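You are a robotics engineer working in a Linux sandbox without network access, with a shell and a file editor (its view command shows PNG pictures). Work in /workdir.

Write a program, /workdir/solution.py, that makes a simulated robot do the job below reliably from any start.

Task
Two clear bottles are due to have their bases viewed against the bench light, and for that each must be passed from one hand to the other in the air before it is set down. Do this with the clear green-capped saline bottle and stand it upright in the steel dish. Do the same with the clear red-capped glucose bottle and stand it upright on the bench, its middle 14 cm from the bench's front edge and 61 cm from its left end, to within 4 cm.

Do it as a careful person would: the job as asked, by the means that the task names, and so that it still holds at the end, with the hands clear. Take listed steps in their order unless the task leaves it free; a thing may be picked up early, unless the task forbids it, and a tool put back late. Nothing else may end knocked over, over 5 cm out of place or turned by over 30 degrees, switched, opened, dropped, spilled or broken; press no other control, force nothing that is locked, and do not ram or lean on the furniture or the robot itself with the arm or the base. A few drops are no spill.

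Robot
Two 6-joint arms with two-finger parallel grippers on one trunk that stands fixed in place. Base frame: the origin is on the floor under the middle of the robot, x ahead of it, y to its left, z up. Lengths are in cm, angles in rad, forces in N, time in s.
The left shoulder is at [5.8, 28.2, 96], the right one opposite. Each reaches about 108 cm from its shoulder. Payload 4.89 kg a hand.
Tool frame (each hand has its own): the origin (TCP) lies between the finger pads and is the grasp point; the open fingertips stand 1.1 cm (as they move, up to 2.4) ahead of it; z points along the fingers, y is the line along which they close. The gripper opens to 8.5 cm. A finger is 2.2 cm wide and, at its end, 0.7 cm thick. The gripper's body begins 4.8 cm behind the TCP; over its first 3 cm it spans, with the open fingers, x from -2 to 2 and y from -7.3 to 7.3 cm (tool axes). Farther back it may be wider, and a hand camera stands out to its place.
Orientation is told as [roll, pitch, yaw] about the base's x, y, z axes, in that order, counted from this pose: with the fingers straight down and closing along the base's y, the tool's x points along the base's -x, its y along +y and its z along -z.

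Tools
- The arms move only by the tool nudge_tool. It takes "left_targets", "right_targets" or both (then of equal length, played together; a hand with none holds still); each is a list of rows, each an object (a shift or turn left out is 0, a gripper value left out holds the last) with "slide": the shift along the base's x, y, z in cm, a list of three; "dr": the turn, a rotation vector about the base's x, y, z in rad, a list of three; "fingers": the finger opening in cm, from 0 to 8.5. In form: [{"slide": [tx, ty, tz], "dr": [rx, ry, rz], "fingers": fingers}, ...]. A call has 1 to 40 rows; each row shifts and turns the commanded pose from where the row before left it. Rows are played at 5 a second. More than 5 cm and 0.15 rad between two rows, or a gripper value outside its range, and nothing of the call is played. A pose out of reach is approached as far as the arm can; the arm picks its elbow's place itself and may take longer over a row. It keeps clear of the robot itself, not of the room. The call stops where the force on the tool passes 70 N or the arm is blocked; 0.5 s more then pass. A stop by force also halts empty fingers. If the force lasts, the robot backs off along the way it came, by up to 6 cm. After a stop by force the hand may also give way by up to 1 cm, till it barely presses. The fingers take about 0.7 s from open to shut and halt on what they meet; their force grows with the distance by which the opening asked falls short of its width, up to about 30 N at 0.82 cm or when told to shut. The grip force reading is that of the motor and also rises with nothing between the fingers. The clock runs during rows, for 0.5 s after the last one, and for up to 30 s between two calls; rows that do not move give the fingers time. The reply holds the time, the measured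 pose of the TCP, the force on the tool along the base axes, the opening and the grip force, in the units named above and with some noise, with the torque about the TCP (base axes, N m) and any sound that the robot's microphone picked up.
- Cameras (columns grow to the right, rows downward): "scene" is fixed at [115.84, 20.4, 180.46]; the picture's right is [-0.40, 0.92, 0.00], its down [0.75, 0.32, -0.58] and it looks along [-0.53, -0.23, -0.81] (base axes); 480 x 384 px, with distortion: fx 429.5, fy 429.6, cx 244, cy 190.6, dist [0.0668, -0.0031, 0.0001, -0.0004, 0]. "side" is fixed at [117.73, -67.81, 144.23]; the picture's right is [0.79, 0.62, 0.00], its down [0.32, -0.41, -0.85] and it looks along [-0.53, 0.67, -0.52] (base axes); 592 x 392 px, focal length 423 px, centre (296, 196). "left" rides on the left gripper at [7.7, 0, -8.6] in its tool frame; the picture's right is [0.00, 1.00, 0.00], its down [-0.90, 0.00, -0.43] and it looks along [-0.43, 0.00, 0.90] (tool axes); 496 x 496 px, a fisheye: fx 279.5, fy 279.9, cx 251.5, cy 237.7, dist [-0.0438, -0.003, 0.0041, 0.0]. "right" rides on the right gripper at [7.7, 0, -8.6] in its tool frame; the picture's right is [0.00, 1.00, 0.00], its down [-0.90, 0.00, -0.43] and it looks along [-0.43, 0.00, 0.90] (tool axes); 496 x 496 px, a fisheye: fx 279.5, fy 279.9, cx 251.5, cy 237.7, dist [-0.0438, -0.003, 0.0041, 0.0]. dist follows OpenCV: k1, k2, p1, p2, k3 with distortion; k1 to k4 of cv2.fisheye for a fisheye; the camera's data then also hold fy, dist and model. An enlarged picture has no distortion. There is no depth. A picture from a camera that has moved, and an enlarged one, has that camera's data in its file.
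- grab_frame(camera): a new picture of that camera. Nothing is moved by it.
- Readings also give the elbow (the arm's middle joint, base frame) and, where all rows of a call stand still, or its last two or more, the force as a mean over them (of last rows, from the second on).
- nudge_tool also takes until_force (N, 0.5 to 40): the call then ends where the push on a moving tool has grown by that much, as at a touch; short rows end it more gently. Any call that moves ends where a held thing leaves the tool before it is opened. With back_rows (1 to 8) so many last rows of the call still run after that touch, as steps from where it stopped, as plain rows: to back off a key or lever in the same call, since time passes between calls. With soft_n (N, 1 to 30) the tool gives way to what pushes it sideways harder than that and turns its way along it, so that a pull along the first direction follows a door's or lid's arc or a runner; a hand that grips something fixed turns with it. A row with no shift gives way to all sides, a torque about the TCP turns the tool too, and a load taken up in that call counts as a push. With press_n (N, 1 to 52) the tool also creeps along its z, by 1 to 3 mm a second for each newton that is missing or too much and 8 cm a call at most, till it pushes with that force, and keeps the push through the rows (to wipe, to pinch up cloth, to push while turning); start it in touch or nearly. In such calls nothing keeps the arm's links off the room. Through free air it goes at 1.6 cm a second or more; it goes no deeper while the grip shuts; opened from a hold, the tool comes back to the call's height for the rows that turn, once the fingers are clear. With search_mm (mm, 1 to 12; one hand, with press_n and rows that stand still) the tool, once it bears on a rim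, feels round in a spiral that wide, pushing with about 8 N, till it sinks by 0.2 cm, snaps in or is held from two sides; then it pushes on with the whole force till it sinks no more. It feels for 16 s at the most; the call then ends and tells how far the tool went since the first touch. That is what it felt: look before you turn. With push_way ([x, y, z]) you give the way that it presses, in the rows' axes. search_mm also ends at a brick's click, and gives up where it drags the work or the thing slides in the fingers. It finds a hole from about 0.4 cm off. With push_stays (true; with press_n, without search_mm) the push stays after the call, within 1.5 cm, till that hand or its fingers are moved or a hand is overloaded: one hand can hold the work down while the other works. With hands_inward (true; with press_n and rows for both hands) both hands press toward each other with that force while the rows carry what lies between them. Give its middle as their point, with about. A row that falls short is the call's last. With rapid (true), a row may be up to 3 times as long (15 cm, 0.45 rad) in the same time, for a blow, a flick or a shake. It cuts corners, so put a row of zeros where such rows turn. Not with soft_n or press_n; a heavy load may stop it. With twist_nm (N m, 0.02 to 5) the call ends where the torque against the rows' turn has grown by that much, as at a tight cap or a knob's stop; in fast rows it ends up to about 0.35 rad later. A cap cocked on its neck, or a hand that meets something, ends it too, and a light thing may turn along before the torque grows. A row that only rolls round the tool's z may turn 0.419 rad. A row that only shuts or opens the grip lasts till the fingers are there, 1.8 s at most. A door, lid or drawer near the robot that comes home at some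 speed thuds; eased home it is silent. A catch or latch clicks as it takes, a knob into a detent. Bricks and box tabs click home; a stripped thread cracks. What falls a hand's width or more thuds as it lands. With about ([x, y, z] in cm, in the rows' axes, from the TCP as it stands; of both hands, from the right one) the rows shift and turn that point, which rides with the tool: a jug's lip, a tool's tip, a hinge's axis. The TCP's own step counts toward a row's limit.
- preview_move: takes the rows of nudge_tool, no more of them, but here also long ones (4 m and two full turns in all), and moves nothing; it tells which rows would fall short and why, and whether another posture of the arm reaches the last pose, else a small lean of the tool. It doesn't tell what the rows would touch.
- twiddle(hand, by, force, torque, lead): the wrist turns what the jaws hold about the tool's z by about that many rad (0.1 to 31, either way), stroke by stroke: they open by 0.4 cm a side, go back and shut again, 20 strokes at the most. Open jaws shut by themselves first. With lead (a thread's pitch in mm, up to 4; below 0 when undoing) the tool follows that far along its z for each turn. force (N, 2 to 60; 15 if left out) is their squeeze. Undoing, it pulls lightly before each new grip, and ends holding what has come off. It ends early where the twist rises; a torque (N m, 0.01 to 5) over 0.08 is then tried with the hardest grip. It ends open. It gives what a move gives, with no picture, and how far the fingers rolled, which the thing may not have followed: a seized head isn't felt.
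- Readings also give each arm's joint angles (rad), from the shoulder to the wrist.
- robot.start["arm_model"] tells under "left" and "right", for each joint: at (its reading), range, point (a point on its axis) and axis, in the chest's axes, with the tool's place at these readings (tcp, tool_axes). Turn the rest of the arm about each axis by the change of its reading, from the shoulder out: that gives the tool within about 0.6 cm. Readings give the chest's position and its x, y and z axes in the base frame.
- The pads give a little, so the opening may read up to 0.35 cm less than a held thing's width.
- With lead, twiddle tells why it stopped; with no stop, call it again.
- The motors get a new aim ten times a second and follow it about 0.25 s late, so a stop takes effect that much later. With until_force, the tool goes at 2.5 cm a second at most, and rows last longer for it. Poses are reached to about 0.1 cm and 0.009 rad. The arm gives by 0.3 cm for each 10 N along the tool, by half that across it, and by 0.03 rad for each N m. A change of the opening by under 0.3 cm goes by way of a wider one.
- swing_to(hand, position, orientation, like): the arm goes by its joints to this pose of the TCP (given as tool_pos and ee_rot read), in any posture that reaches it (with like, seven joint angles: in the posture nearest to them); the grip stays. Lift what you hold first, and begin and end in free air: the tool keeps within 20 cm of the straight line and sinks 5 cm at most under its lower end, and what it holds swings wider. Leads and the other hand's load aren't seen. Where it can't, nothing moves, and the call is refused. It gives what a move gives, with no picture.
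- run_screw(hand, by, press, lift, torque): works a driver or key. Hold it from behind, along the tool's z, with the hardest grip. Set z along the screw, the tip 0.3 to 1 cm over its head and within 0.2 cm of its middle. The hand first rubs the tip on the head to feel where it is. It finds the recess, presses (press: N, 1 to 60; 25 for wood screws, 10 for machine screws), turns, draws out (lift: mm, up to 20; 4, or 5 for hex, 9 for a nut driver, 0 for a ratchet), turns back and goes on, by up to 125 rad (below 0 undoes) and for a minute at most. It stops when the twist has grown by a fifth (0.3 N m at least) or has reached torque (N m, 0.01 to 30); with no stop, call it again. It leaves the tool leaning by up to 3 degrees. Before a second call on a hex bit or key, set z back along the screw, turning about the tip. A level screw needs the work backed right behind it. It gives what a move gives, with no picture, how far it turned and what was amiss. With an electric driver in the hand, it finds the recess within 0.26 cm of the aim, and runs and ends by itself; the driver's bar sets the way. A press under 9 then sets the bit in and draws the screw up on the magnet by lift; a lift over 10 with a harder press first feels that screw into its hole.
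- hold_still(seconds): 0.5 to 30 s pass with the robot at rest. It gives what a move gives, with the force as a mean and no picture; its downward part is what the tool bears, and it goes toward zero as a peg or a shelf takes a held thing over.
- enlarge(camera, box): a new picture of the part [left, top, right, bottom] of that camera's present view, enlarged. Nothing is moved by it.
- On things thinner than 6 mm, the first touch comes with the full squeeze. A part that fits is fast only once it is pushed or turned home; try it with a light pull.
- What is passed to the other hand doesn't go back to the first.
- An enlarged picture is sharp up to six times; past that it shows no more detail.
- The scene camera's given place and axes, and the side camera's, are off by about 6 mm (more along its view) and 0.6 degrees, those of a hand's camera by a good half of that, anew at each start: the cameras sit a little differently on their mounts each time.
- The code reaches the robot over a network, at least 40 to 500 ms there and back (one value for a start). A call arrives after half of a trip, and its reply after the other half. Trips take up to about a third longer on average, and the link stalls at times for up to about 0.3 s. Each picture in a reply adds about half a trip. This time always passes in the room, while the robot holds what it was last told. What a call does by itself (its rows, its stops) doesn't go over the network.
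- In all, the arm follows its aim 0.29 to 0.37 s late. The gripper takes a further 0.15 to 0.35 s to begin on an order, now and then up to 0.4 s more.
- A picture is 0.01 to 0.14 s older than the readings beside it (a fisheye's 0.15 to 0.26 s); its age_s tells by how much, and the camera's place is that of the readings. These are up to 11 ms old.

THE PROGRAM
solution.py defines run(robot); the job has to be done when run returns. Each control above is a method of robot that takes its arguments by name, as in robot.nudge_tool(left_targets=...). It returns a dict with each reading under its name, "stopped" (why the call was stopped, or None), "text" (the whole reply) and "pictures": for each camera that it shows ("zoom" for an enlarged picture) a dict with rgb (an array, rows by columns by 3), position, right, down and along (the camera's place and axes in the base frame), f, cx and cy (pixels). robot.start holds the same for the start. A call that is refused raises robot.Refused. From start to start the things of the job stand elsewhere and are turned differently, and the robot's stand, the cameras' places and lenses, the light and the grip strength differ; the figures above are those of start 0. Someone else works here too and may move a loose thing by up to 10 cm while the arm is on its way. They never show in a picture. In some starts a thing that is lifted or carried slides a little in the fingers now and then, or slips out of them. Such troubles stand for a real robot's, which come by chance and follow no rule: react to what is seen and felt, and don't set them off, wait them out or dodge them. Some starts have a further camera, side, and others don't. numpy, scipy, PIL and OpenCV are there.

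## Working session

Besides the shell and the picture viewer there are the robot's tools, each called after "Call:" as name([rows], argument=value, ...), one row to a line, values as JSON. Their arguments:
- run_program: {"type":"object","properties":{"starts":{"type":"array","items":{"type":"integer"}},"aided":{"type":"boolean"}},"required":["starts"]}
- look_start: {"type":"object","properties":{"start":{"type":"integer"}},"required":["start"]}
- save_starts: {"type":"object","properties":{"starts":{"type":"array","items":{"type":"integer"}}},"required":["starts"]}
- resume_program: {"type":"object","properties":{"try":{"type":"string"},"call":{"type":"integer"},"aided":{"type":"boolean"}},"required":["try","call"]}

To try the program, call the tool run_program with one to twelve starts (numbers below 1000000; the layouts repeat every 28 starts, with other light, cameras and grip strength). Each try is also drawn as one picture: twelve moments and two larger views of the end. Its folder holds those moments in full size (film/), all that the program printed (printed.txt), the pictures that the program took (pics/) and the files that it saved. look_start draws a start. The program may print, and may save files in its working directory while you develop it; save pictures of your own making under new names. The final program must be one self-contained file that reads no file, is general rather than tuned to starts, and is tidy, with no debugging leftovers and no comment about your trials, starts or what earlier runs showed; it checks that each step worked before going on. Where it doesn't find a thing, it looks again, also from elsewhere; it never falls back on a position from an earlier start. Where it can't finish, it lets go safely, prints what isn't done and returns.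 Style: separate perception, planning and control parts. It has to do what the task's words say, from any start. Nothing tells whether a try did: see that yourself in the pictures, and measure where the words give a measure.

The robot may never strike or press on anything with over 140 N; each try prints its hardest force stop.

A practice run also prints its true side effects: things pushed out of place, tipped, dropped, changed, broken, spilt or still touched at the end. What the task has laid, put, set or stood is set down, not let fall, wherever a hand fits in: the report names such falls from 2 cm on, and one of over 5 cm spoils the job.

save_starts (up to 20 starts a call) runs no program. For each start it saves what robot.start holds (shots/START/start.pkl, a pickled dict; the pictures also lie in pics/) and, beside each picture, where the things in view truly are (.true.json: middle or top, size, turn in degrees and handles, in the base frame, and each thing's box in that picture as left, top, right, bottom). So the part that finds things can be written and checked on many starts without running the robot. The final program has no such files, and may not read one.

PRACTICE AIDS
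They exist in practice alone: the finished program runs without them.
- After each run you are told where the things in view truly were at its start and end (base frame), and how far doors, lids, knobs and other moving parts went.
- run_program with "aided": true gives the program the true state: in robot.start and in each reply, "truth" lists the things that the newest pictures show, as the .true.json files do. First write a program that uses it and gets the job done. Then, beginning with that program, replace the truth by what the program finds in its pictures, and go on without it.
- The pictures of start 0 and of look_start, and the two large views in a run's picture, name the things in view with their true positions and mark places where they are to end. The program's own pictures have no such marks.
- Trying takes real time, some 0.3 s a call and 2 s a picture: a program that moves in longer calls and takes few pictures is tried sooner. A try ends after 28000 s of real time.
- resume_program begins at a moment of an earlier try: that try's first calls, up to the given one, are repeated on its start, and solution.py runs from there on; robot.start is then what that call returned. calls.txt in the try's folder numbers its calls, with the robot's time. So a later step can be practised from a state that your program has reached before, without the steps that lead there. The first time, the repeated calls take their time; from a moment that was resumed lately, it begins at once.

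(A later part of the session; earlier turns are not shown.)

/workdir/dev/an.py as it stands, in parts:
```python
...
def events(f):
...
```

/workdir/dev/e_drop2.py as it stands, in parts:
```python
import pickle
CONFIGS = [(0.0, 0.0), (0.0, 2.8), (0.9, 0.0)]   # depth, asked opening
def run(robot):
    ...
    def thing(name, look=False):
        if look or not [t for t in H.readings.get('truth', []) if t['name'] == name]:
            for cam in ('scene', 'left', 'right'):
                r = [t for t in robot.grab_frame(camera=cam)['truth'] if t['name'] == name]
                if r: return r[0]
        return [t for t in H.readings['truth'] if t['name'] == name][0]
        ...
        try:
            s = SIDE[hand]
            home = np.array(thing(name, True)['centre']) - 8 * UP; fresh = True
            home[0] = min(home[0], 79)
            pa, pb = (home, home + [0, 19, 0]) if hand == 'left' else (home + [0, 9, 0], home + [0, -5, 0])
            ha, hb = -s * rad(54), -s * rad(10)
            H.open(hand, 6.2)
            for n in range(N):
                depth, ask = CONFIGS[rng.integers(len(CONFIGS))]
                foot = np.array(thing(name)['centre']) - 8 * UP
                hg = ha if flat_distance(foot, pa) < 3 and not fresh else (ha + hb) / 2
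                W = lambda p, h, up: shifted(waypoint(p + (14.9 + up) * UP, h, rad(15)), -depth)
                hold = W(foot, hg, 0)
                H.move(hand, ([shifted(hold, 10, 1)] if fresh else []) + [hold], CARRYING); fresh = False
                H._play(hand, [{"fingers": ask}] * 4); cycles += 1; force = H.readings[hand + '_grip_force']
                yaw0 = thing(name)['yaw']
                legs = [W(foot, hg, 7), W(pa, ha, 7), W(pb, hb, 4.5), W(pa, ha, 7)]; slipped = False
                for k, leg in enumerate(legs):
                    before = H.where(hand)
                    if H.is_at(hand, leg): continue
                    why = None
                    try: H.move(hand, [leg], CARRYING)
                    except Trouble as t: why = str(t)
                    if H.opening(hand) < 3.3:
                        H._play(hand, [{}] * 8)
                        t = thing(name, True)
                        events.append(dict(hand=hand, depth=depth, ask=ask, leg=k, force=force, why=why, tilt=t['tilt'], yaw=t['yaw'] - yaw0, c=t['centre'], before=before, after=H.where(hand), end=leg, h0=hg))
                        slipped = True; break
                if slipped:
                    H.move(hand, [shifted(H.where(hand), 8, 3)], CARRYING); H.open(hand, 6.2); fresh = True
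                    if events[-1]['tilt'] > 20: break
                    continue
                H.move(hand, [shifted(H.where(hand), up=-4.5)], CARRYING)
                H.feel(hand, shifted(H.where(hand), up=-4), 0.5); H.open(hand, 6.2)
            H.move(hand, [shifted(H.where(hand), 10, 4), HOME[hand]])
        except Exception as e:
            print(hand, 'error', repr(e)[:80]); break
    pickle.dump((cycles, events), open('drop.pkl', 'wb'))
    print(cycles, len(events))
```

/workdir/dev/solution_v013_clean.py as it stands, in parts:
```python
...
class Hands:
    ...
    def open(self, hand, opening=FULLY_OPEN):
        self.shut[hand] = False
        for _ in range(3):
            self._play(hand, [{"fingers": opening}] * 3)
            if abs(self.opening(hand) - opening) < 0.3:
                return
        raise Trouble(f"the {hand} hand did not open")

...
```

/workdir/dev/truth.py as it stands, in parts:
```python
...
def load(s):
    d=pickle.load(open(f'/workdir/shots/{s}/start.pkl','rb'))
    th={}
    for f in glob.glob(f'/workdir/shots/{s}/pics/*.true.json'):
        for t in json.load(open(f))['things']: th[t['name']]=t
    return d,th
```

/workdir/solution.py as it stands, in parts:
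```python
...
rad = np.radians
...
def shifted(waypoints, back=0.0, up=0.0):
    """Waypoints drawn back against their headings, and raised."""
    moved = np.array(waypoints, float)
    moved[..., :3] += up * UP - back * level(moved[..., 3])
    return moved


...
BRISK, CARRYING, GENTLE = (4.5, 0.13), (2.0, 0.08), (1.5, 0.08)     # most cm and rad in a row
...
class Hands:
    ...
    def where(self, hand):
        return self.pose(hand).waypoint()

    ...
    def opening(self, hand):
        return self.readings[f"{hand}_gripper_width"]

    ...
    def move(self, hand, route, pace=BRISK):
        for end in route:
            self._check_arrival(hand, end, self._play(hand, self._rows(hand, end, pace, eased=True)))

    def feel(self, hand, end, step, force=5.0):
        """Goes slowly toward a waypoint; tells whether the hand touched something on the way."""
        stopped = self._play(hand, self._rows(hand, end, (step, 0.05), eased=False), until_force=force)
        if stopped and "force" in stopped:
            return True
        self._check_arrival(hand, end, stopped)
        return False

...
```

Call:
run_program(starts=[1,19,25,29,50,52,53,66,71,74,105], aided=true)

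```text
start 1: the program ran to its end; ended at 1049 s after 411 calls; force stops 0; side effects: fluid tipped; fluid tipped; picture: runs/017_start1/film.png
truly, at the start (base frame, cm): saline bottle middle [77.9, -8.8, 98.0], turned 84.0 degrees; steel dish middle [77.0, -43.0, 91.0], turned -13.0 degrees; glucose bottle middle [80.4, 10.7, 98.0], turned -28.0 degrees; steel bench top [108.5, -0.5, 90.0], turned -90.0 degrees
truly, at the end (base frame, cm): saline bottle middle [85.6, -16.9, 93.4], turned 47.0 degrees; steel dish middle [77.0, -43.0, 91.0], turned -13.0 degrees; glucose bottle middle [86.3, 5.4, 93.4], turned -136.0 degrees; steel bench top [108.5, -0.5, 90.0], turned -90.0 degrees
truly, parts that move: left bench drawer slides from 0 (shut) to 400 (open) mm: 0 at the start, 0 to 0 on the way, 0 at the end; right bench drawer slides from 0 (shut) to 400 (open) mm: 0 at the start, 0 to 0 on the way, 0 at the end
45 25

start 19: the program ran to its end; ended at 419 s after 163 calls; force stops 0; side effects: fluid tipped; fluid is still touched; picture: runs/017_start19/film.png
truly, at the start (base frame, cm): saline bottle middle [82.0, -10.0, 98.0], turned -90.0 degrees; steel dish middle [78.2, -29.8, 91.0], turned -162.0 degrees; glucose bottle middle [78.7, 9.5, 98.0], turned -38.0 degrees; steel bench top [113.5, -0.5, 90.0], turned -90.0 degrees
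truly, at the end (base frame, cm): saline bottle middle [79.0, -1.2, 98.0], turned -63.0 degrees; steel dish middle [78.2, -29.8, 91.0], turned -162.0 degrees; glucose bottle middle [73.3, 34.6, 93.4], turned 31.0 degrees; steel bench top [113.5, -0.5, 90.0], turned -90.0 degrees; wetted cefazolin vial middle [100.5, -13.0, 93.2], turned -102.0 degrees; wetted ampicillin vial middle [100.5, -18.0, 93.2], turned -100.0 degrees; wetted vancomycin vial middle [105.5, -13.0, 93.2], turned -74.0 degrees; blue vial rack middle [103.0, -18.0, 91.0], turned -90.0 degrees; wetted meropenem vial middle [105.5, -18.0, 93.2], turned -110.0 degrees; lab beaker middle [104.0, 21.0, 94.7], turned -70.0 degrees; right bench drawer middle [88.6, -25.3, 77.2], slid to 0.0 (shut 0.0, open 40.0); left bench drawer middle [88.6, 25.3, 77.2], slid to 0.0 (shut 0.0, open 40.0); flip cap middle [117.5, -13.0, 96.3], turned -85.0 degrees; dry cefazolin vial middle [117.5, -13.0, 93.2], turned -85.0 degrees; flip cap middle [117.5, -18.0, 96.3], turned -79.0 degrees; dry ampicillin vial middle [117.5, -18.0, 93.2], turned -79.0 degrees
truly, parts that move: left bench drawer slides from 0 (shut) to 400 (open) mm: 0 at the start, 0 to 0 on the way, 0 at the end; right bench drawer slides from 0 (shut) to 400 (open) mm: 0 at the start, 0 to 0 on the way, 0 at the end
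right error Trouble('the right hand did not get there (stopped in row 5 (right hand): the he
18 8

start 25: the program ran to its end; ended at 1007 s after 390 calls; force stops 0; side effects: fluid tipped; picture: runs/017_start25/film.png
truly, at the start (base frame, cm): saline bottle middle [79.6, -4.0, 98.0], turned -54.0 degrees; steel dish middle [76.2, -47.4, 91.0], turned 149.0 degrees; glucose bottle middle [79.7, 16.3, 98.0], turned -133.0 degrees; steel bench top [108.5, 4.5, 90.0], turned -90.0 degrees
truly, at the end (base frame, cm): saline bottle middle [79.1, 4.9, 98.0], turned 61.0 degrees; steel dish middle [76.2, -47.4, 91.0], turned 149.0 degrees; glucose bottle middle [82.3, 41.4, 93.4], turned 161.0 degrees; steel bench top [108.5, 4.5, 90.0], turned -90.0 degrees
truly, parts that move: left bench drawer slides from 0 (shut) to 400 (open) mm: 0 at the start, 0 to 0 on the way, 0 at the end; right bench drawer slides from 0 (shut) to 400 (open) mm: 0 at the start, 0 to 0 on the way, 0 at the end
43 24

start 29: the program ran to its end; ended at 965 s after 423 calls; force stops 0; side effects: fluid tipped; fluid tipped; picture: runs/017_start29/film.png
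truly, at the start (base frame, cm): saline bottle middle [77.9, -8.8, 98.0], turned 84.0 degrees; steel dish middle [77.0, -43.0, 91.0], turned -13.0 degrees; glucose bottle middle [80.4, 10.7, 98.0], turned -28.0 degrees; steel bench top [108.5, -0.5, 90.0], turned -90.0 degrees
truly, at the end (base frame, cm): saline bottle middle [87.4, -20.5, 93.7], turned 55.0 degrees; steel dish middle [77.0, -43.0, 91.0], turned -13.0 degrees; glucose bottle middle [88.2, 28.7, 93.4], turned 124.0 degrees; steel bench top [108.5, -0.5, 90.0], turned -90.0 degrees
truly, parts that move: left bench drawer slides from 0 (shut) to 400 (open) mm: 0 at the start, 0 to 0 on the way, 0 at the end; right bench drawer slides from 0 (shut) to 400 (open) mm: 0 at the start, 0 to 0 on the way, 0 at the end
47 21

start 50: the program ran to its end; ended at 130 s after 54 calls; force stops 0; side effects: fluid tipped; fluid tipped; picture: runs/017_start50/film.png
truly, at the start (base frame, cm): saline bottle middle [69.3, -6.5, 98.0], turned 84.0 degrees; steel dish middle [69.0, -38.2, 91.0], turned -176.0 degrees; glucose bottle middle [71.6, 13.8, 98.0], turned 20.0 degrees; steel bench top [103.5, 4.5, 90.0], turned -90.0 degrees
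truly, at the end (base frame, cm): saline bottle middle [79.5, -2.4, 93.4], turned 111.0 degrees; steel dish middle [69.0, -38.2, 91.0], turned -176.0 degrees; glucose bottle middle [82.5, 23.2, 93.4], turned 85.0 degrees; steel bench top [103.5, 4.5, 90.0], turned -90.0 degrees; right bench drawer middle [78.6, -20.3, 77.2], slid to 0.0 (shut 0.0, open 40.0)
truly, parts that move: right bench drawer slides from 0 (shut) to 400 (open) mm: 0 at the start, 0 to 0 on the way, 0 at the end; left bench drawer slides from 0 (shut) to 400 (open) mm: 0 at the start, 0 to 0 on the way, 0 at the end
4 4

start 52: the program ran to its end; ended at 934 s after 415 calls; force stops 0; side effects: fluid tipped; picture: runs/017_start52/film.png
truly, at the start (base frame, cm): saline bottle middle [77.1, -5.6, 98.0], turned -148.0 degrees; steel dish middle [77.9, -33.7, 91.0], turned 167.0 degrees; glucose bottle middle [80.8, 15.9, 98.0], turned -83.0 degrees; steel bench top [108.5, 4.5, 90.0], turned -90.0 degrees
truly, at the end (base frame, cm): saline bottle middle [83.4, 11.5, 93.4], turned 144.0 degrees; steel dish middle [77.9, -33.7, 91.0], turned 167.0 degrees; glucose bottle middle [78.8, 25.9, 98.0], turned -150.0 degrees; steel bench top [108.5, 4.5, 90.0], turned -90.0 degrees
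truly, parts that move: left bench drawer slides from 0 (shut) to 400 (open) mm: 0 at the start, 0 to 0 on the way, 0 at the end; stirrer plate stir dial turns from 0 (shut) to 180 (open) degrees: 0 at the start, 0 to 0 on the way, 0 at the end; right bench drawer slides from 0 (shut) to 400 (open) mm: 0 at the start, 0 to 0 on the way, 0 at the end
47 16

start 53: the program ran to its end; ended at 736 s after 331 calls; force stops 0; side effects: fluid tipped; picture: runs/017_start53/film.png
truly, at the start (base frame, cm): saline bottle middle [79.6, -4.0, 98.0], turned -54.0 degrees; steel dish middle [76.2, -47.4, 91.0], turned 149.0 degrees; glucose bottle middle [79.7, 16.3, 98.0], turned -133.0 degrees; steel bench top [108.5, 4.5, 90.0], turned -90.0 degrees
truly, at the end (base frame, cm): saline bottle middle [78.9, -4.5, 98.0], turned 52.0 degrees; steel dish middle [76.2, -47.4, 91.0], turned 149.0 degrees; glucose bottle middle [89.9, 20.6, 93.4], turned -97.0 degrees; steel bench top [108.5, 4.5, 90.0], turned -90.0 degrees
truly, parts that move: left bench drawer slides from 0 (shut) to 400 (open) mm: 0 at the start, 0 to 0 on the way, 0 at the end; right bench drawer slides from 0 (shut) to 400 (open) mm: 0 at the start, 0 to 0 on the way, 0 at the end
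35 22

start 66: the program ran to its end; ended at 1115 s after 428 calls; force stops 0; side effects: fluid tipped; saline bottle was let fall 4 cm into its place; picture: runs/017_start66/film.png
truly, at the start (base frame, cm): saline bottle middle [79.3, -3.7, 98.0], turned -72.0 degrees; steel dish middle [75.3, -33.7, 91.0], turned -144.0 degrees; glucose bottle middle [81.5, 14.0, 98.0], turned 62.0 degrees; steel bench top [108.5, 4.5, 90.0], turned -90.0 degrees
truly, at the end (base frame, cm): saline bottle middle [78.8, 4.8, 98.0], turned -9.0 degrees; steel dish middle [75.3, -33.7, 91.0], turned -144.0 degrees; glucose bottle middle [88.2, 8.9, 93.4], turned -161.0 degrees; steel bench top [108.5, 4.5, 90.0], turned -90.0 degrees
truly, parts that move: left bench drawer slides from 0 (shut) to 400 (open) mm: 0 at the start, 0 to 0 on the way, 0 at the end; right bench drawer slides from 0 (shut) to 400 (open) mm: 0 at the start, 0 to 0 on the way, 0 at the end
48 20

start 71: the program ran to its end; ended at 1630 s after 610 calls; force stops 0; side effects: fluid tipped; picture: runs/017_start71/film.png
truly, at the start (base frame, cm): saline bottle middle [72.6, -6.3, 98.0], turned -140.0 degrees; steel dish middle [70.1, -26.2, 91.0], turned 2.0 degrees; glucose bottle middle [75.7, 14.0, 98.0], turned -84.0 degrees; steel bench top [103.5, 4.5, 90.0], turned -90.0 degrees; lab beaker middle [94.0, 26.0, 94.7], turned -70.0 degrees; left bench drawer middle [78.6, 30.3, 77.2], slid to 0.0 (shut 0.0, open 40.0); wetted ampicillin vial middle [90.5, -13.0, 93.2], turned -100.0 degrees
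truly, at the end (base frame, cm): saline bottle middle [72.5, 2.7, 98.0], turned -27.0 degrees; steel dish middle [70.1, -26.2, 91.0], turned 2.0 degrees; glucose bottle middle [86.2, 17.4, 93.4], turned 76.0 degrees; steel bench top [103.5, 4.5, 90.0], turned -90.0 degrees; right bench drawer middle [78.6, -20.3, 77.2], slid to 0.0 (shut 0.0, open 40.0)
truly, parts that move: left bench drawer slides from 0 (shut) to 400 (open) mm: 0 at the start, 0 to 0 on the way, 0 at the end; right bench drawer slides from 0 (shut) to 400 (open) mm: 0 at the start, 0 to 0 on the way, 0 at the end; stirrer plate stir dial turns from 0 (shut) to 180 (open) degrees: 0 at the start, 0 to 0 on the way, 0 at the end
69 31

start 74: the program ran to its end; ended at 483 s after 208 calls; force stops 0; side effects: fluid is still touched; picture: runs/017_start74/film.png
truly, at the start (base frame, cm): saline bottle middle [82.0, 0.0, 98.0], turned -90.0 degrees; steel dish middle [81.1, -34.4, 91.0], turned 30.0 degrees; glucose bottle middle [85.1, 20.2, 98.0], turned -38.0 degrees; steel bench top [113.5, 9.5, 90.0], turned -90.0 degrees
truly, at the end (base frame, cm): saline bottle middle [82.0, 0.0, 98.0], turned -90.0 degrees; steel dish middle [81.1, -34.4, 91.0], turned 30.0 degrees; glucose bottle middle [80.9, 22.1, 98.4], turned -96.0 degrees; steel bench top [113.5, 9.5, 90.0], turned -90.0 degrees; lab beaker middle [104.0, 31.0, 94.7], turned -70.0 degrees; left bench drawer middle [88.6, 35.3, 77.2], slid to 0.0 (shut 0.0, open 40.0); wetted cefazolin vial middle [100.5, -3.0, 93.2], turned -102.0 degrees; wetted vancomycin vial middle [105.5, -3.0, 93.2], turned -74.0 degrees; wetted ampicillin vial middle [100.5, -8.0, 93.2], turned -100.0 degrees; blue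 vial rack middle [103.0, -8.0, 91.0], turned -90.0 degrees; wetted meropenem vial middle [105.5, -8.0, 93.2], turned -110.0 degrees; bottle cap middle [122.0, 30.0, 105.3], turned -80.0 degrees; sterile water bottle middle [122.0, 30.0, 97.9], turned -80.0 degrees
truly, parts that move: left bench drawer slides from 0 (shut) to 400 (open) mm: 0 at the start, 0 to 0 on the way, 0 at the end
left error Trouble('the left hand did not get there (it fell short)')
23 9

start 105: the program ran to its end; ended at 584 s after 246 calls; force stops 0; side effects: fluid tipped; fluid tipped; picture: runs/017_start105/film.png
truly, at the start (base frame, cm): saline bottle middle [84.2, -6.2, 98.0], turned 153.0 degrees; steel dish middle [75.3, -43.5, 91.0], turned -13.0 degrees; glucose bottle middle [80.0, 16.3, 98.0], turned -27.0 degrees; steel bench top [108.5, 4.5, 90.0], turned -90.0 degrees; stop button middle [54.0, -63.9, 131.2], slid to -0.0 (shut 0.0, open 0.5)
truly, at the end (base frame, cm): saline bottle middle [88.8, -3.3, 93.4], turned 116.0 degrees; steel dish middle [75.3, -43.5, 91.0], turned -13.0 degrees; glucose bottle middle [86.2, 8.8, 93.4], turned -140.0 degrees; steel bench top [108.5, 4.5, 90.0], turned -90.0 degrees; stop button middle [54.0, -63.9, 131.2], slid to -0.0 (shut 0.0, open 0.5)
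truly, parts that move: stop button slides from 0 (shut) to 5 (open) mm: -0 at the start, -0 to -0 on the way, -0 at the end; left bench drawer slides from 0 (shut) to 400 (open) mm: 0 at the start, 0 to 0 on the way, 0 at the end; right bench drawer slides from 0 (shut) to 400 (open) mm: 0 at the start, 0 to 0 on the way, 0 at the end
27 13
```

```bash
cd /workdir && python3 - <<'E' 2>&1 | head -70
import pickle,glob,numpy as np,collections
np.set_printoptions(precision=1,suppress=True,linewidth=200)
C=collections.defaultdict(list)
for f in sorted(glob.glob('runs/017*/drop.pkl')):
    c,ev=pickle.load(open(f,'rb'))
    for e in ev:
        e['s']=f.split('/')[1][9:]
        C[(e['depth'],e['ask'])].append(e)
for k,v in C.items():
    print(k,len(v),'toppled',sum(e['tilt']>20 for e in v),'by leg',[(l,sum(e['leg']==l for e in v),sum(e['leg']==l and e['tilt']>20 for e in v)) for l in range(4)],'force',np.percentile([e['force'] for e in v],[0,50,100]),'told',sum(bool(e['why']) for e in v))
    for e in v:
        if e['tilt']>0: print('   ',e['s'],e['hand'][0],'leg',e['leg'],'F',e['force'],'tilt',e['tilt'],np.array(e['c']),'hand',e['after'][:3],round(np.degrees(e['after'][3])))
E
```

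```text
(0.9, 0.0) 67 toppled 4 by leg [(0, 27, 1), (1, 2, 0), (2, 23, 2), (3, 15, 1)] force [22.2 33.5 44.8] told 54
    1 l leg 3 F 25.4 tilt 90 [86.3  5.4 93.4] hand [ 79.5  10.1 112. ] -54
    105 l leg 2 F 41.6 tilt 90 [86.2  8.8 93.4] hand [ 79.7  22.1 111.1] -39
    105 r leg 0 F 41.8 tilt 90 [88.8 -3.3 93.4] hand [ 79.9  -7.5 112. ] 32
    52 r leg 2 F 36.3 tilt 90 [83.4 11.5 93.4] hand [ 77.9  -2.2 110.7] 35
(0.0, 2.8) 64 toppled 3 by leg [(0, 25, 0), (1, 2, 0), (2, 28, 1), (3, 9, 2)] force [18.2 30.8 44.9] told 52
    1 r leg 2 F 20.7 tilt 90 [ 85.6 -16.9  93.4] hand [ 77.9 -13.3 109.6] 11
    50 r leg 3 F 34.5 tilt 90 [79.5 -2.4 93.4] hand [ 69.2  -0.7 111.2] 43
    53 l leg 3 F 25.6 tilt 90 [89.9 20.6 93.4] hand [ 79.   16.9 111.8] -52
(0.0, 0.0) 62 toppled 7 by leg [(0, 23, 0), (1, 7, 2), (2, 24, 4), (3, 8, 1)] force [22.3 34.  45.2] told 55
    19 l leg 1 F 25.3 tilt 90 [73.3 34.6 93.4] hand [ 78.8  19.5 111.9] -40
    25 l leg 1 F 33.7 tilt 90 [82.3 41.4 93.4] hand [ 79.   24.6 111.8] -43
    29 l leg 2 F 23.0 tilt 90 [88.2 28.7 93.4] hand [ 79.   28.4 109.7] -13
    29 r leg 2 F 23.3 tilt 88 [ 87.4 -20.5  93.7] hand [ 78.  -13.8 109.4] 10
    50 l leg 2 F 42.5 tilt 90 [82.5 23.2 93.4] hand [ 71.6  30.8 109.7] -15
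    66 l leg 2 F 41.3 tilt 90 [88.2  8.9 93.4] hand [ 78.9  21.5 110.9] -37
    71 l leg 3 F 44.5 tilt 90 [86.2 17.4 93.4] hand [ 75.8  14.7 112. ] -53
```

```bash
cd /workdir && python3 - <<'E'
s=open('dev/e_drop2.py').read()
s=s.replace("CONFIGS = [(0.0, 0.0), (0.0, 2.8), (0.9, 0.0)]   # depth, asked opening","CONFIGS = [(0, None), (15, 3.6), (0, 3.6)]   # dip, carry height")
s=s.replace("depth, ask = CONFIGS[rng.integers(len(CONFIGS))]","dip, low = CONFIGS[rng.integers(len(CONFIGS))]; depth = ask = 0.0")
s=s.replace("h, rad(15)), -depth)","h, rad(dip)), -depth)")
s=s.replace("legs = [W(foot, hg, 7), W(pa, ha, 7), W(pb, hb, 4.5), W(pa, ha, 7)]; slipped = False",
 "legs = ([W(foot, hg, 7), W(foot, hg, low), W(pa, ha, low), W(pb, hb, low), W(pa, ha, low)] if low else [W(foot, hg, 7), W(foot, hg, 7), W(pa, ha, 7), W(pb, hb, 4.5), W(pa, ha, 7)]); slipped = False")
s=s.replace("dict(hand=hand, depth=depth, ask=ask,","dict(hand=hand, dip=dip, low=low,")
s=s.replace("if events[-1]['tilt'] > 20: break","if thing(name, True)['tilt'] > 20: events[-1]['later'] = 1; break")
s=s.replace("""                H.move(hand, [shifted(H.where(hand), up=-4.5)], CARRYING)
                H.feel(hand, shifted(H.where(hand), up=-4), 0.5); H.open(hand, 6.2)""","""                try:
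                    H.move(hand, [W(pa, ha, 1.5)], CARRYING)
                    H.feel(hand, shifted(H.where(hand), up=-3), 0.5)
                except Trouble: pass
                if H.opening(hand) < 3.3:
                    H.move(hand, [shifted(H.where(hand), 8, 3)], CARRYING); fresh = True
                H.open(hand, 6.2)
                if thing(name)['tilt'] > 20: break""")
open('dev/e_drop3.py','w').write(s)
E
cat src/p*.py dev/e_drop3.py > solution.py; python3 -c "import solution"
```

```text
(no output)
```

Call:
run_program(starts=[1,25,29,50,52,53,66,71,105], aided=true)

```text
start 1: the program ran to its end; ended at 1605 s after 659 calls; force stops 0; side effects: fluid tipped; picture: runs/018_start1/film.png
truly, at the start (base frame, cm): saline bottle middle [77.9, -8.8, 98.0], turned 84.0 degrees; steel dish middle [77.0, -43.0, 91.0], turned -13.0 degrees; glucose bottle middle [80.4, 10.7, 98.0], turned -28.0 degrees; steel bench top [108.5, -0.5, 90.0], turned -90.0 degrees
truly, at the end (base frame, cm): saline bottle middle [87.3, -3.1, 93.4], turned 121.0 degrees; steel dish middle [77.0, -43.0, 91.0], turned -13.0 degrees; glucose bottle middle [79.0, 10.7, 98.0], turned 160.0 degrees; steel bench top [108.5, -0.5, 90.0], turned -90.0 degrees
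truly, parts that move: left bench drawer slides from 0 (shut) to 400 (open) mm: 0 at the start, 0 to 0 on the way, 0 at the end; right bench drawer slides from 0 (shut) to 400 (open) mm: 0 at the start, 0 to 0 on the way, 0 at the end
66 32

start 25: the program ran to its end; ended at 1144 s after 465 calls; force stops 0; side effects: fluid tipped; glucose bottle was let fall 5 cm into its place; picture: runs/018_start25/film.png
truly, at the start (base frame, cm): saline bottle middle [79.6, -4.0, 98.0], turned -54.0 degrees; steel dish middle [76.2, -47.4, 91.0], turned 149.0 degrees; glucose bottle middle [79.7, 16.3, 98.0], turned -133.0 degrees; steel bench top [108.5, 4.5, 90.0], turned -90.0 degrees
truly, at the end (base frame, cm): saline bottle middle [89.5, 4.0, 93.4], turned -88.0 degrees; steel dish middle [76.2, -47.4, 91.0], turned 149.0 degrees; glucose bottle middle [79.0, 16.5, 98.0], turned 24.0 degrees; steel bench top [108.5, 4.5, 90.0], turned -90.0 degrees
truly, parts that move: left bench drawer slides from 0 (shut) to 400 (open) mm: 0 at the start, 0 to 0 on the way, 0 at the end; right bench drawer slides from 0 (shut) to 400 (open) mm: 0 at the start, 0 to 0 on the way, 0 at the end
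46 21

start 29: the program ran to its end; ended at 1119 s after 528 calls; force stops 0; side effects: fluid tipped; picture: runs/018_start29/film.png
truly, at the start (base frame, cm): saline bottle middle [77.9, -8.8, 98.0], turned 84.0 degrees; steel dish middle [77.0, -43.0, 91.0], turned -13.0 degrees; glucose bottle middle [80.4, 10.7, 98.0], turned -28.0 degrees; steel bench top [108.5, -0.5, 90.0], turned -90.0 degrees
truly, at the end (base frame, cm): saline bottle middle [78.0, 0.2, 98.0], turned 136.0 degrees; steel dish middle [77.0, -43.0, 91.0], turned -13.0 degrees; glucose bottle middle [87.1, 6.2, 93.4], turned -134.0 degrees; steel bench top [108.5, -0.5, 90.0], turned -90.0 degrees
truly, parts that move: left bench drawer slides from 0 (shut) to 400 (open) mm: 0 at the start, 0 to 0 on the way, 0 at the end; right bench drawer slides from 0 (shut) to 400 (open) mm: 0 at the start, 0 to 0 on the way, 0 at the end
54 24

start 50: the program ran to its end; ended at 1610 s after 710 calls; force stops 0; side effects: none; picture: runs/018_start50/film.png
truly, at the start (base frame, cm): saline bottle middle [69.3, -6.5, 98.0], turned 84.0 degrees; steel dish middle [69.0, -38.2, 91.0], turned -176.0 degrees; glucose bottle middle [71.6, 13.8, 98.0], turned 20.0 degrees; steel bench top [103.5, 4.5, 90.0], turned -90.0 degrees
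truly, at the end (base frame, cm): saline bottle middle [69.1, 2.5, 98.0], turned -152.0 degrees; steel dish middle [69.0, -38.2, 91.0], turned -176.0 degrees; glucose bottle middle [71.8, 13.8, 98.0], turned -135.0 degrees; steel bench top [103.5, 4.5, 90.0], turned -90.0 degrees; right bench drawer middle [78.6, -20.3, 77.2], slid to 0.0 (shut 0.0, open 40.0)
truly, parts that move: right bench drawer slides from 0 (shut) to 400 (open) mm: 0 at the start, 0 to 0 on the way, 0 at the end; left bench drawer slides from 0 (shut) to 400 (open) mm: 0 at the start, 0 to 0 on the way, 0 at the end
70 33

start 52: the program ran to its end; ended at 1074 s after 532 calls; force stops 0; side effects: none; picture: runs/018_start52/film.png
truly, at the start (base frame, cm): saline bottle middle [77.1, -5.6, 98.0], turned -148.0 degrees; steel dish middle [77.9, -33.7, 91.0], turned 167.0 degrees; glucose bottle middle [80.8, 15.9, 98.0], turned -83.0 degrees; steel bench top [108.5, 4.5, 90.0], turned -90.0 degrees
truly, at the end (base frame, cm): saline bottle middle [77.3, 3.5, 98.0], turned -111.0 degrees; steel dish middle [77.9, -33.7, 91.0], turned 167.0 degrees; glucose bottle middle [78.8, 32.2, 98.0], turned 152.0 degrees; steel bench top [108.5, 4.5, 90.0], turned -90.0 degrees; wetted cefazolin vial middle [95.5, -8.0, 93.2], turned -102.0 degrees; wetted ampicillin vial middle [95.5, -13.0, 93.2], turned -100.0 degrees; wetted vancomycin vial middle [100.5, -8.0, 93.2], turned -74.0 degrees; blue vial rack middle [98.0, -13.0, 91.0], turned -90.0 degrees; wetted meropenem vial middle [100.5, -13.0, 93.2], turned -110.0 degrees; lab beaker middle [99.0, 26.0, 94.7], turned -70.0 degrees; right bench drawer middle [83.6, -20.3, 77.2], slid to 0.0 (shut 0.0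, open 40.0); flip cap middle [112.5, -8.0, 96.3], turned -85.0 degrees; dry cefazolin vial middle [112.5, -8.0, 93.2], turned -85.0 degrees; flip cap middle [112.5, -13.0, 96.3], turned -79.0 degrees; left bench drawer middle [83.6, 30.3, 77.2], slid to 0.0 (shut 0.0, open 40.0); dry ampicillin vial middle [112.5, -13.0, 93.2], turned -79.0 degrees
truly, parts that move: left bench drawer slides from 0 (shut) to 400 (open) mm: 0 at the start, 0 to 0 on the way, 0 at the end; right bench drawer slides from 0 (shut) to 400 (open) mm: 0 at the start, 0 to 0 on the way, 0 at the end
right error Trouble('the right hand did not get there (stopped in row 3 (right hand): the he
51 33

start 53: the program ran to its end; ended at 1104 s after 535 calls; force stops 0; side effects: fluid tipped; fluid was dropped, not set down; saline bottle was let fall 5 cm into its place; picture: runs/018_start53/film.png
truly, at the start (base frame, cm): saline bottle middle [79.6, -4.0, 98.0], turned -54.0 degrees; steel dish middle [76.2, -47.4, 91.0], turned 149.0 degrees; glucose bottle middle [79.7, 16.3, 98.0], turned -133.0 degrees; steel bench top [108.5, 4.5, 90.0], turned -90.0 degrees
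truly, at the end (base frame, cm): saline bottle middle [79.0, 5.0, 98.0], turned 46.0 degrees; steel dish middle [76.2, -47.4, 91.0], turned 149.0 degrees; glucose bottle middle [85.3, 20.0, 93.4], turned -144.0 degrees; steel bench top [108.5, 4.5, 90.0], turned -90.0 degrees
truly, parts that move: left bench drawer slides from 0 (shut) to 400 (open) mm: 0 at the start, 0 to 0 on the way, 0 at the end; right bench drawer slides from 0 (shut) to 400 (open) mm: 0 at the start, 0 to 0 on the way, 0 at the end
54 26

start 66: the program ran to its end; ended at 1690 s after 686 calls; force stops 0; side effects: fluid was dropped, not set down; saline bottle was let fall 5 cm into its place; picture: runs/018_start66/film.png
truly, at the start (base frame, cm): saline bottle middle [79.3, -3.7, 98.0], turned -72.0 degrees; steel dish middle [75.3, -33.7, 91.0], turned -144.0 degrees; glucose bottle middle [81.5, 14.0, 98.0], turned 62.0 degrees; steel bench top [108.5, 4.5, 90.0], turned -90.0 degrees
truly, at the end (base frame, cm): saline bottle middle [78.8, 5.3, 98.0], turned 12.0 degrees; steel dish middle [75.3, -33.7, 91.0], turned -144.0 degrees; glucose bottle middle [79.1, 14.2, 98.0], turned -67.0 degrees; steel bench top [108.5, 4.5, 90.0], turned -90.0 degrees
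truly, parts that move: left bench drawer slides from 0 (shut) to 400 (open) mm: 0 at the start, 0 to 0 on the way, 0 at the end; right bench drawer slides from 0 (shut) to 400 (open) mm: 0 at the start, 0 to 0 on the way, 0 at the end
70 28

start 71: the program ran to its end; ended at 1790 s after 710 calls; force stops 0; side effects: none; picture: runs/018_start71/film.png
truly, at the start (base frame, cm): saline bottle middle [72.6, -6.3, 98.0], turned -140.0 degrees; steel dish middle [70.1, -26.2, 91.0], turned 2.0 degrees; glucose bottle middle [75.7, 14.0, 98.0], turned -84.0 degrees; steel bench top [103.5, 4.5, 90.0], turned -90.0 degrees; lab beaker middle [94.0, 26.0, 94.7], turned -70.0 degrees; left bench drawer middle [78.6, 30.3, 77.2], slid to 0.0 (shut 0.0, open 40.0); wetted ampicillin vial middle [90.5, -13.0, 93.2], turned -100.0 degrees
truly, at the end (base frame, cm): saline bottle middle [72.5, -3.8, 98.0], turned -99.0 degrees; steel dish middle [70.1, -26.2, 91.0], turned 2.0 degrees; glucose bottle middle [75.7, 14.0, 98.0], turned 150.0 degrees; steel bench top [103.5, 4.5, 90.0], turned -90.0 degrees; right bench drawer middle [78.6, -20.3, 77.2], slid to 0.0 (shut 0.0, open 40.0)
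truly, parts that move: left bench drawer slides from 0 (shut) to 400 (open) mm: 0 at the start, 0 to 0 on the way, 0 at the end; right bench drawer slides from 0 (shut) to 400 (open) mm: 0 at the start, 0 to 0 on the way, 0 at the end; stirrer plate stir dial turns from 0 (shut) to 180 (open) degrees: 0 at the start, 0 to 0 on the way, 0 at the end
70 34

start 105: the program ran to its end; ended at 932 s after 411 calls; force stops 0; side effects: fluid tipped; picture: runs/018_start105/film.png
truly, at the start (base frame, cm): saline bottle middle [84.2, -6.2, 98.0], turned 153.0 degrees; steel dish middle [75.3, -43.5, 91.0], turned -13.0 degrees; glucose bottle middle [80.0, 16.3, 98.0], turned -27.0 degrees; steel bench top [108.5, 4.5, 90.0], turned -90.0 degrees; stop button middle [54.0, -63.9, 131.2], slid to -0.0 (shut 0.0, open 0.5)
truly, at the end (base frame, cm): saline bottle middle [79.0, 0.6, 98.0], turned -171.0 degrees; steel dish middle [75.3, -43.5, 91.0], turned -13.0 degrees; glucose bottle middle [88.6, 15.7, 93.4], turned -114.0 degrees; steel bench top [108.5, 4.5, 90.0], turned -90.0 degrees; stop button middle [54.0, -63.9, 131.2], slid to -0.0 (shut 0.0, open 0.5)
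truly, parts that move: stop button slides from 0 (shut) to 5 (open) mm: -0 at the start, -0 to -0 on the way, -0 at the end; left bench drawer slides from 0 (shut) to 400 (open) mm: 0 at the start, 0 to 0 on the way, 0 at the end; right bench drawer slides from 0 (shut) to 400 (open) mm: 0 at the start, 0 to 0 on the way, 0 at the end
40 21
```

```bash
cd /workdir && python3 - <<'E' 2>&1 | head -70
import pickle,glob,numpy as np,collections
np.set_printoptions(precision=1,suppress=True,linewidth=200)
C=collections.defaultdict(list)
for f in sorted(glob.glob('runs/018*/drop.pkl')):
    c,ev=pickle.load(open(f,'rb'))
    for e in ev:
        e['s']=f.split('/')[1][9:]
        C[(e['dip'],e['low'])].append(e)
for k,v in C.items():
    bad=lambda e:e['tilt']>3 or 'later' in e
    print(k,len(v),'bad',sum(map(bad,v)),'by leg',[(l,sum(e['leg']==l for e in v),sum(e['leg']==l and bad(e) for e in v)) for l in range(5)],'told',sum(bool(e['why']) for e in v))
    for e in v:
        if bad(e): print('   ',e['s'],e['hand'][0],'leg',e['leg'],'F',e['force'],'tilt',e['tilt'],np.array(e['c']),'hand',e['after'][:3],round(np.degrees(e['after'][3])))
E
for s in 25 53 66; do tail -12 runs/018_start$s/calls.txt | tr '\n' ';'; echo; done
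```

```text
(15, 3.6) 78 bad 0 by leg [(0, 23, 0), (1, 2, 0), (2, 7, 0), (3, 28, 0), (4, 18, 0)] told 72
(0, 3.6) 88 bad 1 by leg [(0, 33, 1), (1, 5, 0), (2, 7, 0), (3, 29, 0), (4, 14, 0)] told 75
    53 l leg 0 F 31.1 tilt 90 [85.3 20.  93.4] hand [ 79.1  28.5 111.9] -32
(0, None) 86 bad 4 by leg [(0, 34, 0), (1, 0, 0), (2, 7, 0), (3, 26, 1), (4, 19, 3)] told 75
    1 r leg 4 F 25.0 tilt 90 [87.3 -3.1 93.4] hand [ 78.   -3.2 111.2] 43
    105 l leg 4 F 41.6 tilt 90 [88.6 15.7 93.4] hand [ 79.   16.3 111.9] -54
    25 r leg 4 F 33.8 tilt 90 [89.5  4.  93.4] hand [ 79.1   5.  111.8] 54
    29 l leg 3 F 22.5 tilt 90 [87.1  6.2 93.4] hand [ 79.   21.  110.5] -31
454 1114.9 s nudge_tool;455 1117.4 s nudge_tool;456 1120.3 s nudge_tool;457 1124.5 s nudge_tool;458 1129.1 s nudge_tool;459 1131.7 s nudge_tool;460 1132.2 s grab_frame;461 1135.0 s nudge_tool;462 1137.4 s nudge_tool;463 1137.8 s grab_frame;464 1140.0 s nudge_tool;465 1143.7 s nudge_tool;
524 1078.6 s nudge_tool;525 1080.5 s nudge_tool;526 1082.5 s nudge_tool;527 1084.6 s nudge_tool;528 1086.1 s nudge_tool;529 1090.0 s nudge_tool;530 1093.8 s nudge_tool;531 1095.1 s nudge_tool;532 1096.6 s nudge_tool;533 1098.6 s nudge_tool;534 1100.3 s nudge_tool;535 1103.6 s nudge_tool;
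675 1659.9 s nudge_tool;676 1662.4 s nudge_tool;677 1664.8 s nudge_tool;678 1666.6 s nudge_tool;679 1669.4 s nudge_tool;680 1673.7 s nudge_tool;681 1677.9 s nudge_tool;682 1679.6 s nudge_tool;683 1681.8 s nudge_tool;684 1684.0 s nudge_tool;685 1686.0 s nudge_tool;686 1689.7 s nudge_tool;
```

```bash
cd /workdir && python3 - <<'E' 2>&1 | head -70
import pickle,glob,numpy as np
np.set_printoptions(precision=1,suppress=True,linewidth=200)
END={'018':{'1':(None,(79,10.7)),'25':(None,(79,16.5)),'29':((78,.2),None),'50':((69.1,2.5),(71.8,13.8)),'52':((77.3,3.5),(78.8,32.2)),'53':((79,5),None),'66':((78.8,5.3),(79.1,14.2)),'71':((72.5,-3.8),(75.7,14)),'105':((79,.6),None)},
'017':{'25':((79.1,4.9),None),'52':(None,(78.8,25.9)),'53':((78.9,-4.5),None),'66':((78.8,4.8),None),'71':((72.5,2.7),None)}}
for run in END:
  for s,ends in END[run].items():
    c,ev=pickle.load(open(f'runs/{run}_start{s}/drop.pkl','rb'))
    for h,end in zip(('right','left'),ends):
        if end is None: continue
        E=[e for e in ev if e['hand']==h]
        print(run,s,h[0],len(E),[(e['leg'],e.get('low'),round(float(np.linalg.norm(np.array(e['c'][:2])-end)),1),int(bool(e['why']))) for e in E[-4:]])
E
```

```text
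018 1 l 21 [(4, 3.6, 11.7, 1), (4, 3.6, 2.1, 1), (0, 3.6, 2.1, 1), (3, None, 4.9, 1)]
018 25 l 20 [(4, None, 5.8, 1), (0, None, 5.5, 0), (2, None, 1.3, 1), (3, None, 5.5, 1)]
018 29 r 10 [(0, 3.6, 0.1, 0), (0, None, 0.1, 1), (3, 3.6, 8.7, 1), (0, None, 0.0, 1)]
018 50 r 9 [(4, 3.6, 0.3, 0), (4, 3.6, 9.8, 1), (2, 3.6, 2.2, 1), (4, None, 0.8, 1)]
018 50 l 24 [(4, 3.6, 8.0, 1), (3, None, 8.6, 1), (2, 3.6, 4.5, 1), (4, 3.6, 16.6, 1)]
018 52 r 2 [(2, 3.6, 0.8, 0), (3, 3.6, 6.9, 1)]
018 52 l 31 [(1, 3.6, 16.4, 1), (0, None, 16.1, 1), (0, None, 16.5, 0), (4, 3.6, 0.0, 1)]
018 53 r 10 [(3, 3.6, 11.2, 1), (3, 3.6, 1.3, 1), (3, None, 6.9, 1), (3, 3.6, 4.8, 1)]
018 66 r 10 [(3, 3.6, 3.3, 1), (3, None, 14.0, 0), (0, 3.6, 0.6, 0), (0, None, 0.2, 1)]
018 66 l 18 [(3, 3.6, 7.9, 1), (3, 3.6, 0.1, 1), (2, 3.6, 0.1, 1), (2, 3.6, 0.0, 1)]
018 71 r 11 [(0, 3.6, 1.9, 1), (3, 3.6, 3.1, 1), (0, 3.6, 3.1, 1), (4, 3.6, 0.0, 1)]
018 71 l 23 [(0, None, 0.3, 1), (3, 3.6, 7.8, 1), (0, 3.6, 7.2, 0), (4, None, 15.7, 1)]
018 105 r 12 [(4, None, 4.9, 1), (4, None, 0.1, 1), (3, 3.6, 8.0, 1), (2, 3.6, 0.0, 1)]
017 25 r 13 [(1, None, 0.2, 1), (2, None, 6.0, 1), (0, None, 6.1, 1), (2, None, 8.9, 1)]
017 52 l 15 [(2, None, 9.2, 1), (0, None, 9.8, 0), (2, None, 7.3, 0), (3, None, 0.0, 1)]
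017 53 r 14 [(0, None, 9.7, 0), (3, None, 7.8, 1), (3, None, 9.4, 1), (3, None, 0.0, 1)]
017 66 r 8 [(0, None, 0.4, 1), (2, None, 11.3, 1), (0, None, 0.7, 1), (0, None, 0.9, 0)]
017 71 r 9 [(2, None, 2.0, 1), (3, None, 9.1, 1), (2, None, 4.5, 1), (0, None, 4.3, 1)]
```

```bash
cd /workdir && python3 - <<'E' 2>&1 | head -70
import pickle,glob,numpy as np
np.set_printoptions(precision=1,suppress=True,linewidth=200)
for run,s,h in (('018','53','right'),('018','66','right'),('017','66','right')):
    c,ev=pickle.load(open(f'runs/{run}_start{s}/drop.pkl','rb'))
    print(run,s)
    for e in ev:
        if e['hand']==h: print('  ',e['leg'],e.get('low'),e.get('dip'),np.array(e['c'][:2]),e['before'][:3],e['after'][:3],(e['why'] or '')[42:52])
E
python3 - <<'E'
for r in ('018_start53',):
    L=[l.split() for l in open(f'/workdir/runs/{r}/calls.txt')]
    t=[float(l[1]) for l in L]
    print(' '.join(f"{L[i][0]}:{'G' if 'grab' in L[i][3] else ''}{t[i]-t[i-1]:.1f}" for i in range(len(L)-130,len(L))))
E
```

```text
018 53
   3 3.6 15 [79.   3.1] [ 79.    4.9 108.5] [ 78.8  -1.9 108.5] in row 10 
   0 3.6 0 [78.9  4.9] [ 78.9   4.9 104.9] [ 79.    4.9 111.8] in row 7 (
   0 None 0 [79.   5.4] [ 78.9   5.1 104.9] [ 78.9   5.2 111.8] in row 7 (
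   0 3.6 0 [78.4  5.3] [ 79.    5.1 104.9] [ 79.1   5.1 112.1] in row 7 (
   1 3.6 0 [78.7  5.2] [ 78.3   5.3 111.8] [ 78.5   5.3 108.6] 
   0 None 0 [78.9  6.1] [ 78.6   5.2 104.8] [ 78.9   5.2 111.9] in row 7 (
   3 3.6 0 [79.  -6.2] [ 79.    5.1 108.5] [ 79.   -9.  108.6] in row 16 
   3 3.6 15 [79.1  3.7] [ 79.    4.9 108.6] [ 79.   -1.3 108.4] in row 10 
   3 None 0 [78.8 -1.9] [ 79.    4.9 112. ] [ 79.   -7.1 109.8] in row 14 
   3 3.6 0 [79.2  0.2] [ 79.    5.  108.5] [ 79.   -5.4 108.5] in row 13 
018 66
   0 3.6 15 [79.5 -3.6] [ 79.3  -3.8 104.8] [ 79.4  -3.7 112. ] in row 7 (
   3 None 0 [79.3 -2.3] [ 79.1   5.3 112. ] [ 79.   -7.3 109.7] in row 15 
   2 None 0 [79.1  3.7] [ 79.4  -2.3 111.9] [ 79.    5.3 111.8] 
   4 None 0 [79.  -5.8] [ 78.9  -8.8 109.4] [ 79.   -0.3 111. ] in row 11 
   4 3.6 0 [79.   3.1] [ 79.   -8.8 108.5] [ 78.9   5.3 108.6] in row 16 
   3 None 0 [79.2  1.2] [ 78.9   5.1 111.9] [ 79.   -4.1 110.2] in row 12 
   3 3.6 0 [78.9  2. ] [ 79.    5.4 108.5] [ 78.9  -3.5 108.5] in row 11 
   3 None 0 [79.1 -8.7] [ 79.    5.3 111.9] [ 79.2  -8.7 109.4] 
   0 3.6 0 [78.7  5.9] [ 79.1   5.3 104.8] [ 79.1   5.3 112. ] 
   0 None 0 [79.   5.4] [ 79.    5.4 104.9] [ 79.    5.5 111.9] in row 7 (
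017 66
   0 None None [79.3  5.4] [ 79.5   5.8 105. ] [ 79.5   5.8 111.8] 
   3 None None [79.  -6.8] [ 79.8  -8.7 109.4] [ 79.7  -1.1 110.8] in row 10 
   0 None None [79.2  5.1] [ 79.5   5.8 104.9] [ 79.3   5.8 111.9] 
   0 None None [78.8  5.1] [ 79.    5.  104.8] [ 79.    5.  111.9] in row 7 (
   0 None None [79.   5.1] [ 78.8   5.1 104.8] [ 78.8   5.2 112. ] in row 7 (
   2 None None [78.9 -6.5] [ 79.    5.1 111.9] [ 79.   -8.9 109.5] in row 16 
   0 None None [79.4  4.5] [ 78.9   5.1 105. ] [ 78.9   5.1 111.8] in row 7 (
   0 None None [79.5  5.3] [ 79.6   5.8 104.9] [ 79.5   5.7 111.8] 
406:1.9 407:2.4 408:2.1 409:2.9 410:2.3 411:G0.0 412:2.3 413:2.1 414:G0.0 415:2.3 416:2.5 417:2.1 418:2.1 419:1.4 420:2.5 421:4.0 422:2.3 423:G0.1 424:2.3 425:2.1 426:G0.0 427:2.7 428:2.5 429:2.1 430:2.1 431:1.4 432:2.7 433:3.9 434:3.8 435:1.3 436:1.8 437:1.8 438:1.9 439:1.9 440:2.1 441:1.4 442:3.9 443:3.9 444:1.3 445:1.8 446:1.9 447:1.8 448:2.1 449:2.1 450:1.5 451:3.9 452:3.9 453:1.2 454:1.8 455:1.7 456:1.1 457:2.1 458:2.0 459:1.5 460:2.4 461:2.3 462:G0.1 463:2.3 464:2.0 465:G0.1 466:2.1 467:2.5 468:2.0 469:2.1 470:2.5 471:3.9 472:3.8 473:1.9 474:1.9 475:1.7 476:1.9 477:2.0 478:2.1 479:1.5 480:3.9 481:3.8 482:1.3 483:2.0 484:1.8 485:1.9 486:2.1 487:2.0 488:3.9 489:3.9 490:1.9 491:1.8 492:1.9 493:1.1 494:2.0 495:2.1 496:3.4 497:2.2 498:G0.1 499:2.3 500:2.1 501:G0.0 502:2.1 503:2.5 504:2.1 505:2.0 506:1.5 507:2.5 508:3.0 509:2.3 510:G0.0 511:2.3 512:1.9 513:G0.1 514:2.3 515:2.5 516:2.0 517:2.1 518:1.5 519:2.4 520:3.9 521:3.9 522:1.3 523:1.7 524:1.7 525:1.9 526:2.0 527:2.1 528:1.5 529:3.9 530:3.8 531:1.3 532:1.5 533:2.0 534:1.7 535:3.3
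```

```bash
cd /workdir && printf 'def run(robot):\n    robot.hold_still(seconds=1.0)\n' > solution.py
```

```text
(no output)
```

Call:
resume_program(try="018_start53", call=513)

```text
start 53: the program ran to its end; ended at 1055 s after 1 calls; force stops 0; side effects: fluid tipped; fluid was dropped, not set down; saline bottle was let fall 5 cm into its place; picture: runs/019_start53/film.png
truly, at the start (base frame, cm): saline bottle middle [79.6, -4.0, 98.0], turned -54.0 degrees; steel dish middle [76.2, -47.4, 91.0], turned 149.0 degrees; glucose bottle middle [79.7, 16.3, 98.0], turned -133.0 degrees; steel bench top [108.5, 4.5, 90.0], turned -90.0 degrees
truly, at the end (base frame, cm): saline bottle middle [79.2, 0.2, 98.0], turned 30.0 degrees; steel dish middle [76.2, -47.4, 91.0], turned 149.0 degrees; glucose bottle middle [85.3, 20.0, 93.4], turned -144.0 degrees; steel bench top [108.5, 4.5, 90.0], turned -90.0 degrees; wetted cefazolin vial middle [95.5, -8.0, 93.2], turned -102.0 degrees; wetted ampicillin vial middle [95.5, -13.0, 93.2], turned -100.0 degrees; blue vial rack middle [98.0, -13.0, 91.0], turned -90.0 degrees; wetted vancomycin vial middle [100.5, -8.0, 93.2], turned -74.0 degrees; wetted meropenem vial middle [100.5, -13.0, 93.2], turned -110.0 degrees; right bench drawer middle [83.6, -20.3, 77.2], slid to 0.0 (shut 0.0, open 40.0); flip cap middle [112.5, -8.0, 96.3], turned -85.0 degrees; flip cap middle [112.5, -13.0, 96.3], turned -79.0 degrees
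truly, parts that move: left bench drawer slides from 0 (shut) to 400 (open) mm: 0 at the start, 0 to 0 on the way, 0 at the end; right bench drawer slides from 0 (shut) to 400 (open) mm: 0 at the start, 0 to 0 on the way, 0 at the end
```

Call:
resume_program(try="018_start53", call=454)

```text
start 53: the program ran to its end; ended at 936 s after 1 calls; force stops 0; side effects: fluid tipped; fluid is still touched; fluid was dropped, not set down; saline bottle was let fall 5 cm into its place; picture: runs/020_start53/film.png
truly, at the start (base frame, cm): saline bottle middle [79.6, -4.0, 98.0], turned -54.0 degrees; steel dish middle [76.2, -47.4, 91.0], turned 149.0 degrees; glucose bottle middle [79.7, 16.3, 98.0], turned -133.0 degrees; steel bench top [108.5, 4.5, 90.0], turned -90.0 degrees
truly, at the end (base frame, cm): saline bottle middle [79.0, 5.0, 98.0], turned 30.0 degrees; steel dish middle [76.2, -47.4, 91.0], turned 149.0 degrees; glucose bottle middle [85.3, 20.0, 93.4], turned -144.0 degrees; steel bench top [108.5, 4.5, 90.0], turned -90.0 degrees; wetted cefazolin vial middle [95.5, -8.0, 93.2], turned -102.0 degrees; wetted ampicillin vial middle [95.5, -13.0, 93.2], turned -100.0 degrees; wetted vancomycin vial middle [100.5, -8.0, 93.2], turned -74.0 degrees; blue vial rack middle [98.0, -13.0, 91.0], turned -90.0 degrees; wetted meropenem vial middle [100.5, -13.0, 93.2], turned -110.0 degrees; lab beaker middle [99.0, 26.0, 94.7], turned -70.0 degrees; flip cap middle [112.5, -8.0, 96.3], turned -85.0 degrees; right bench drawer middle [83.6, -20.3, 77.2], slid to 0.0 (shut 0.0, open 40.0); left bench drawer middle [83.6, 30.3, 77.2], slid to 0.0 (shut 0.0, open 40.0); dry cefazolin vial middle [112.5, -8.0, 93.2],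 turned -85.0 degrees; flip cap middle [112.5, -13.0, 96.3], turned -79.0 degrees; dry ampicillin vial middle [112.5, -13.0, 93.2], turned -79.0 degrees
truly, parts that move: left bench drawer slides from 0 (shut) to 400 (open) mm: 0 at the start, 0 to 0 on the way, 0 at the end; right bench drawer slides from 0 (shut) to 400 (open) mm: 0 at the start, 0 to 0 on the way, 0 at the end
```

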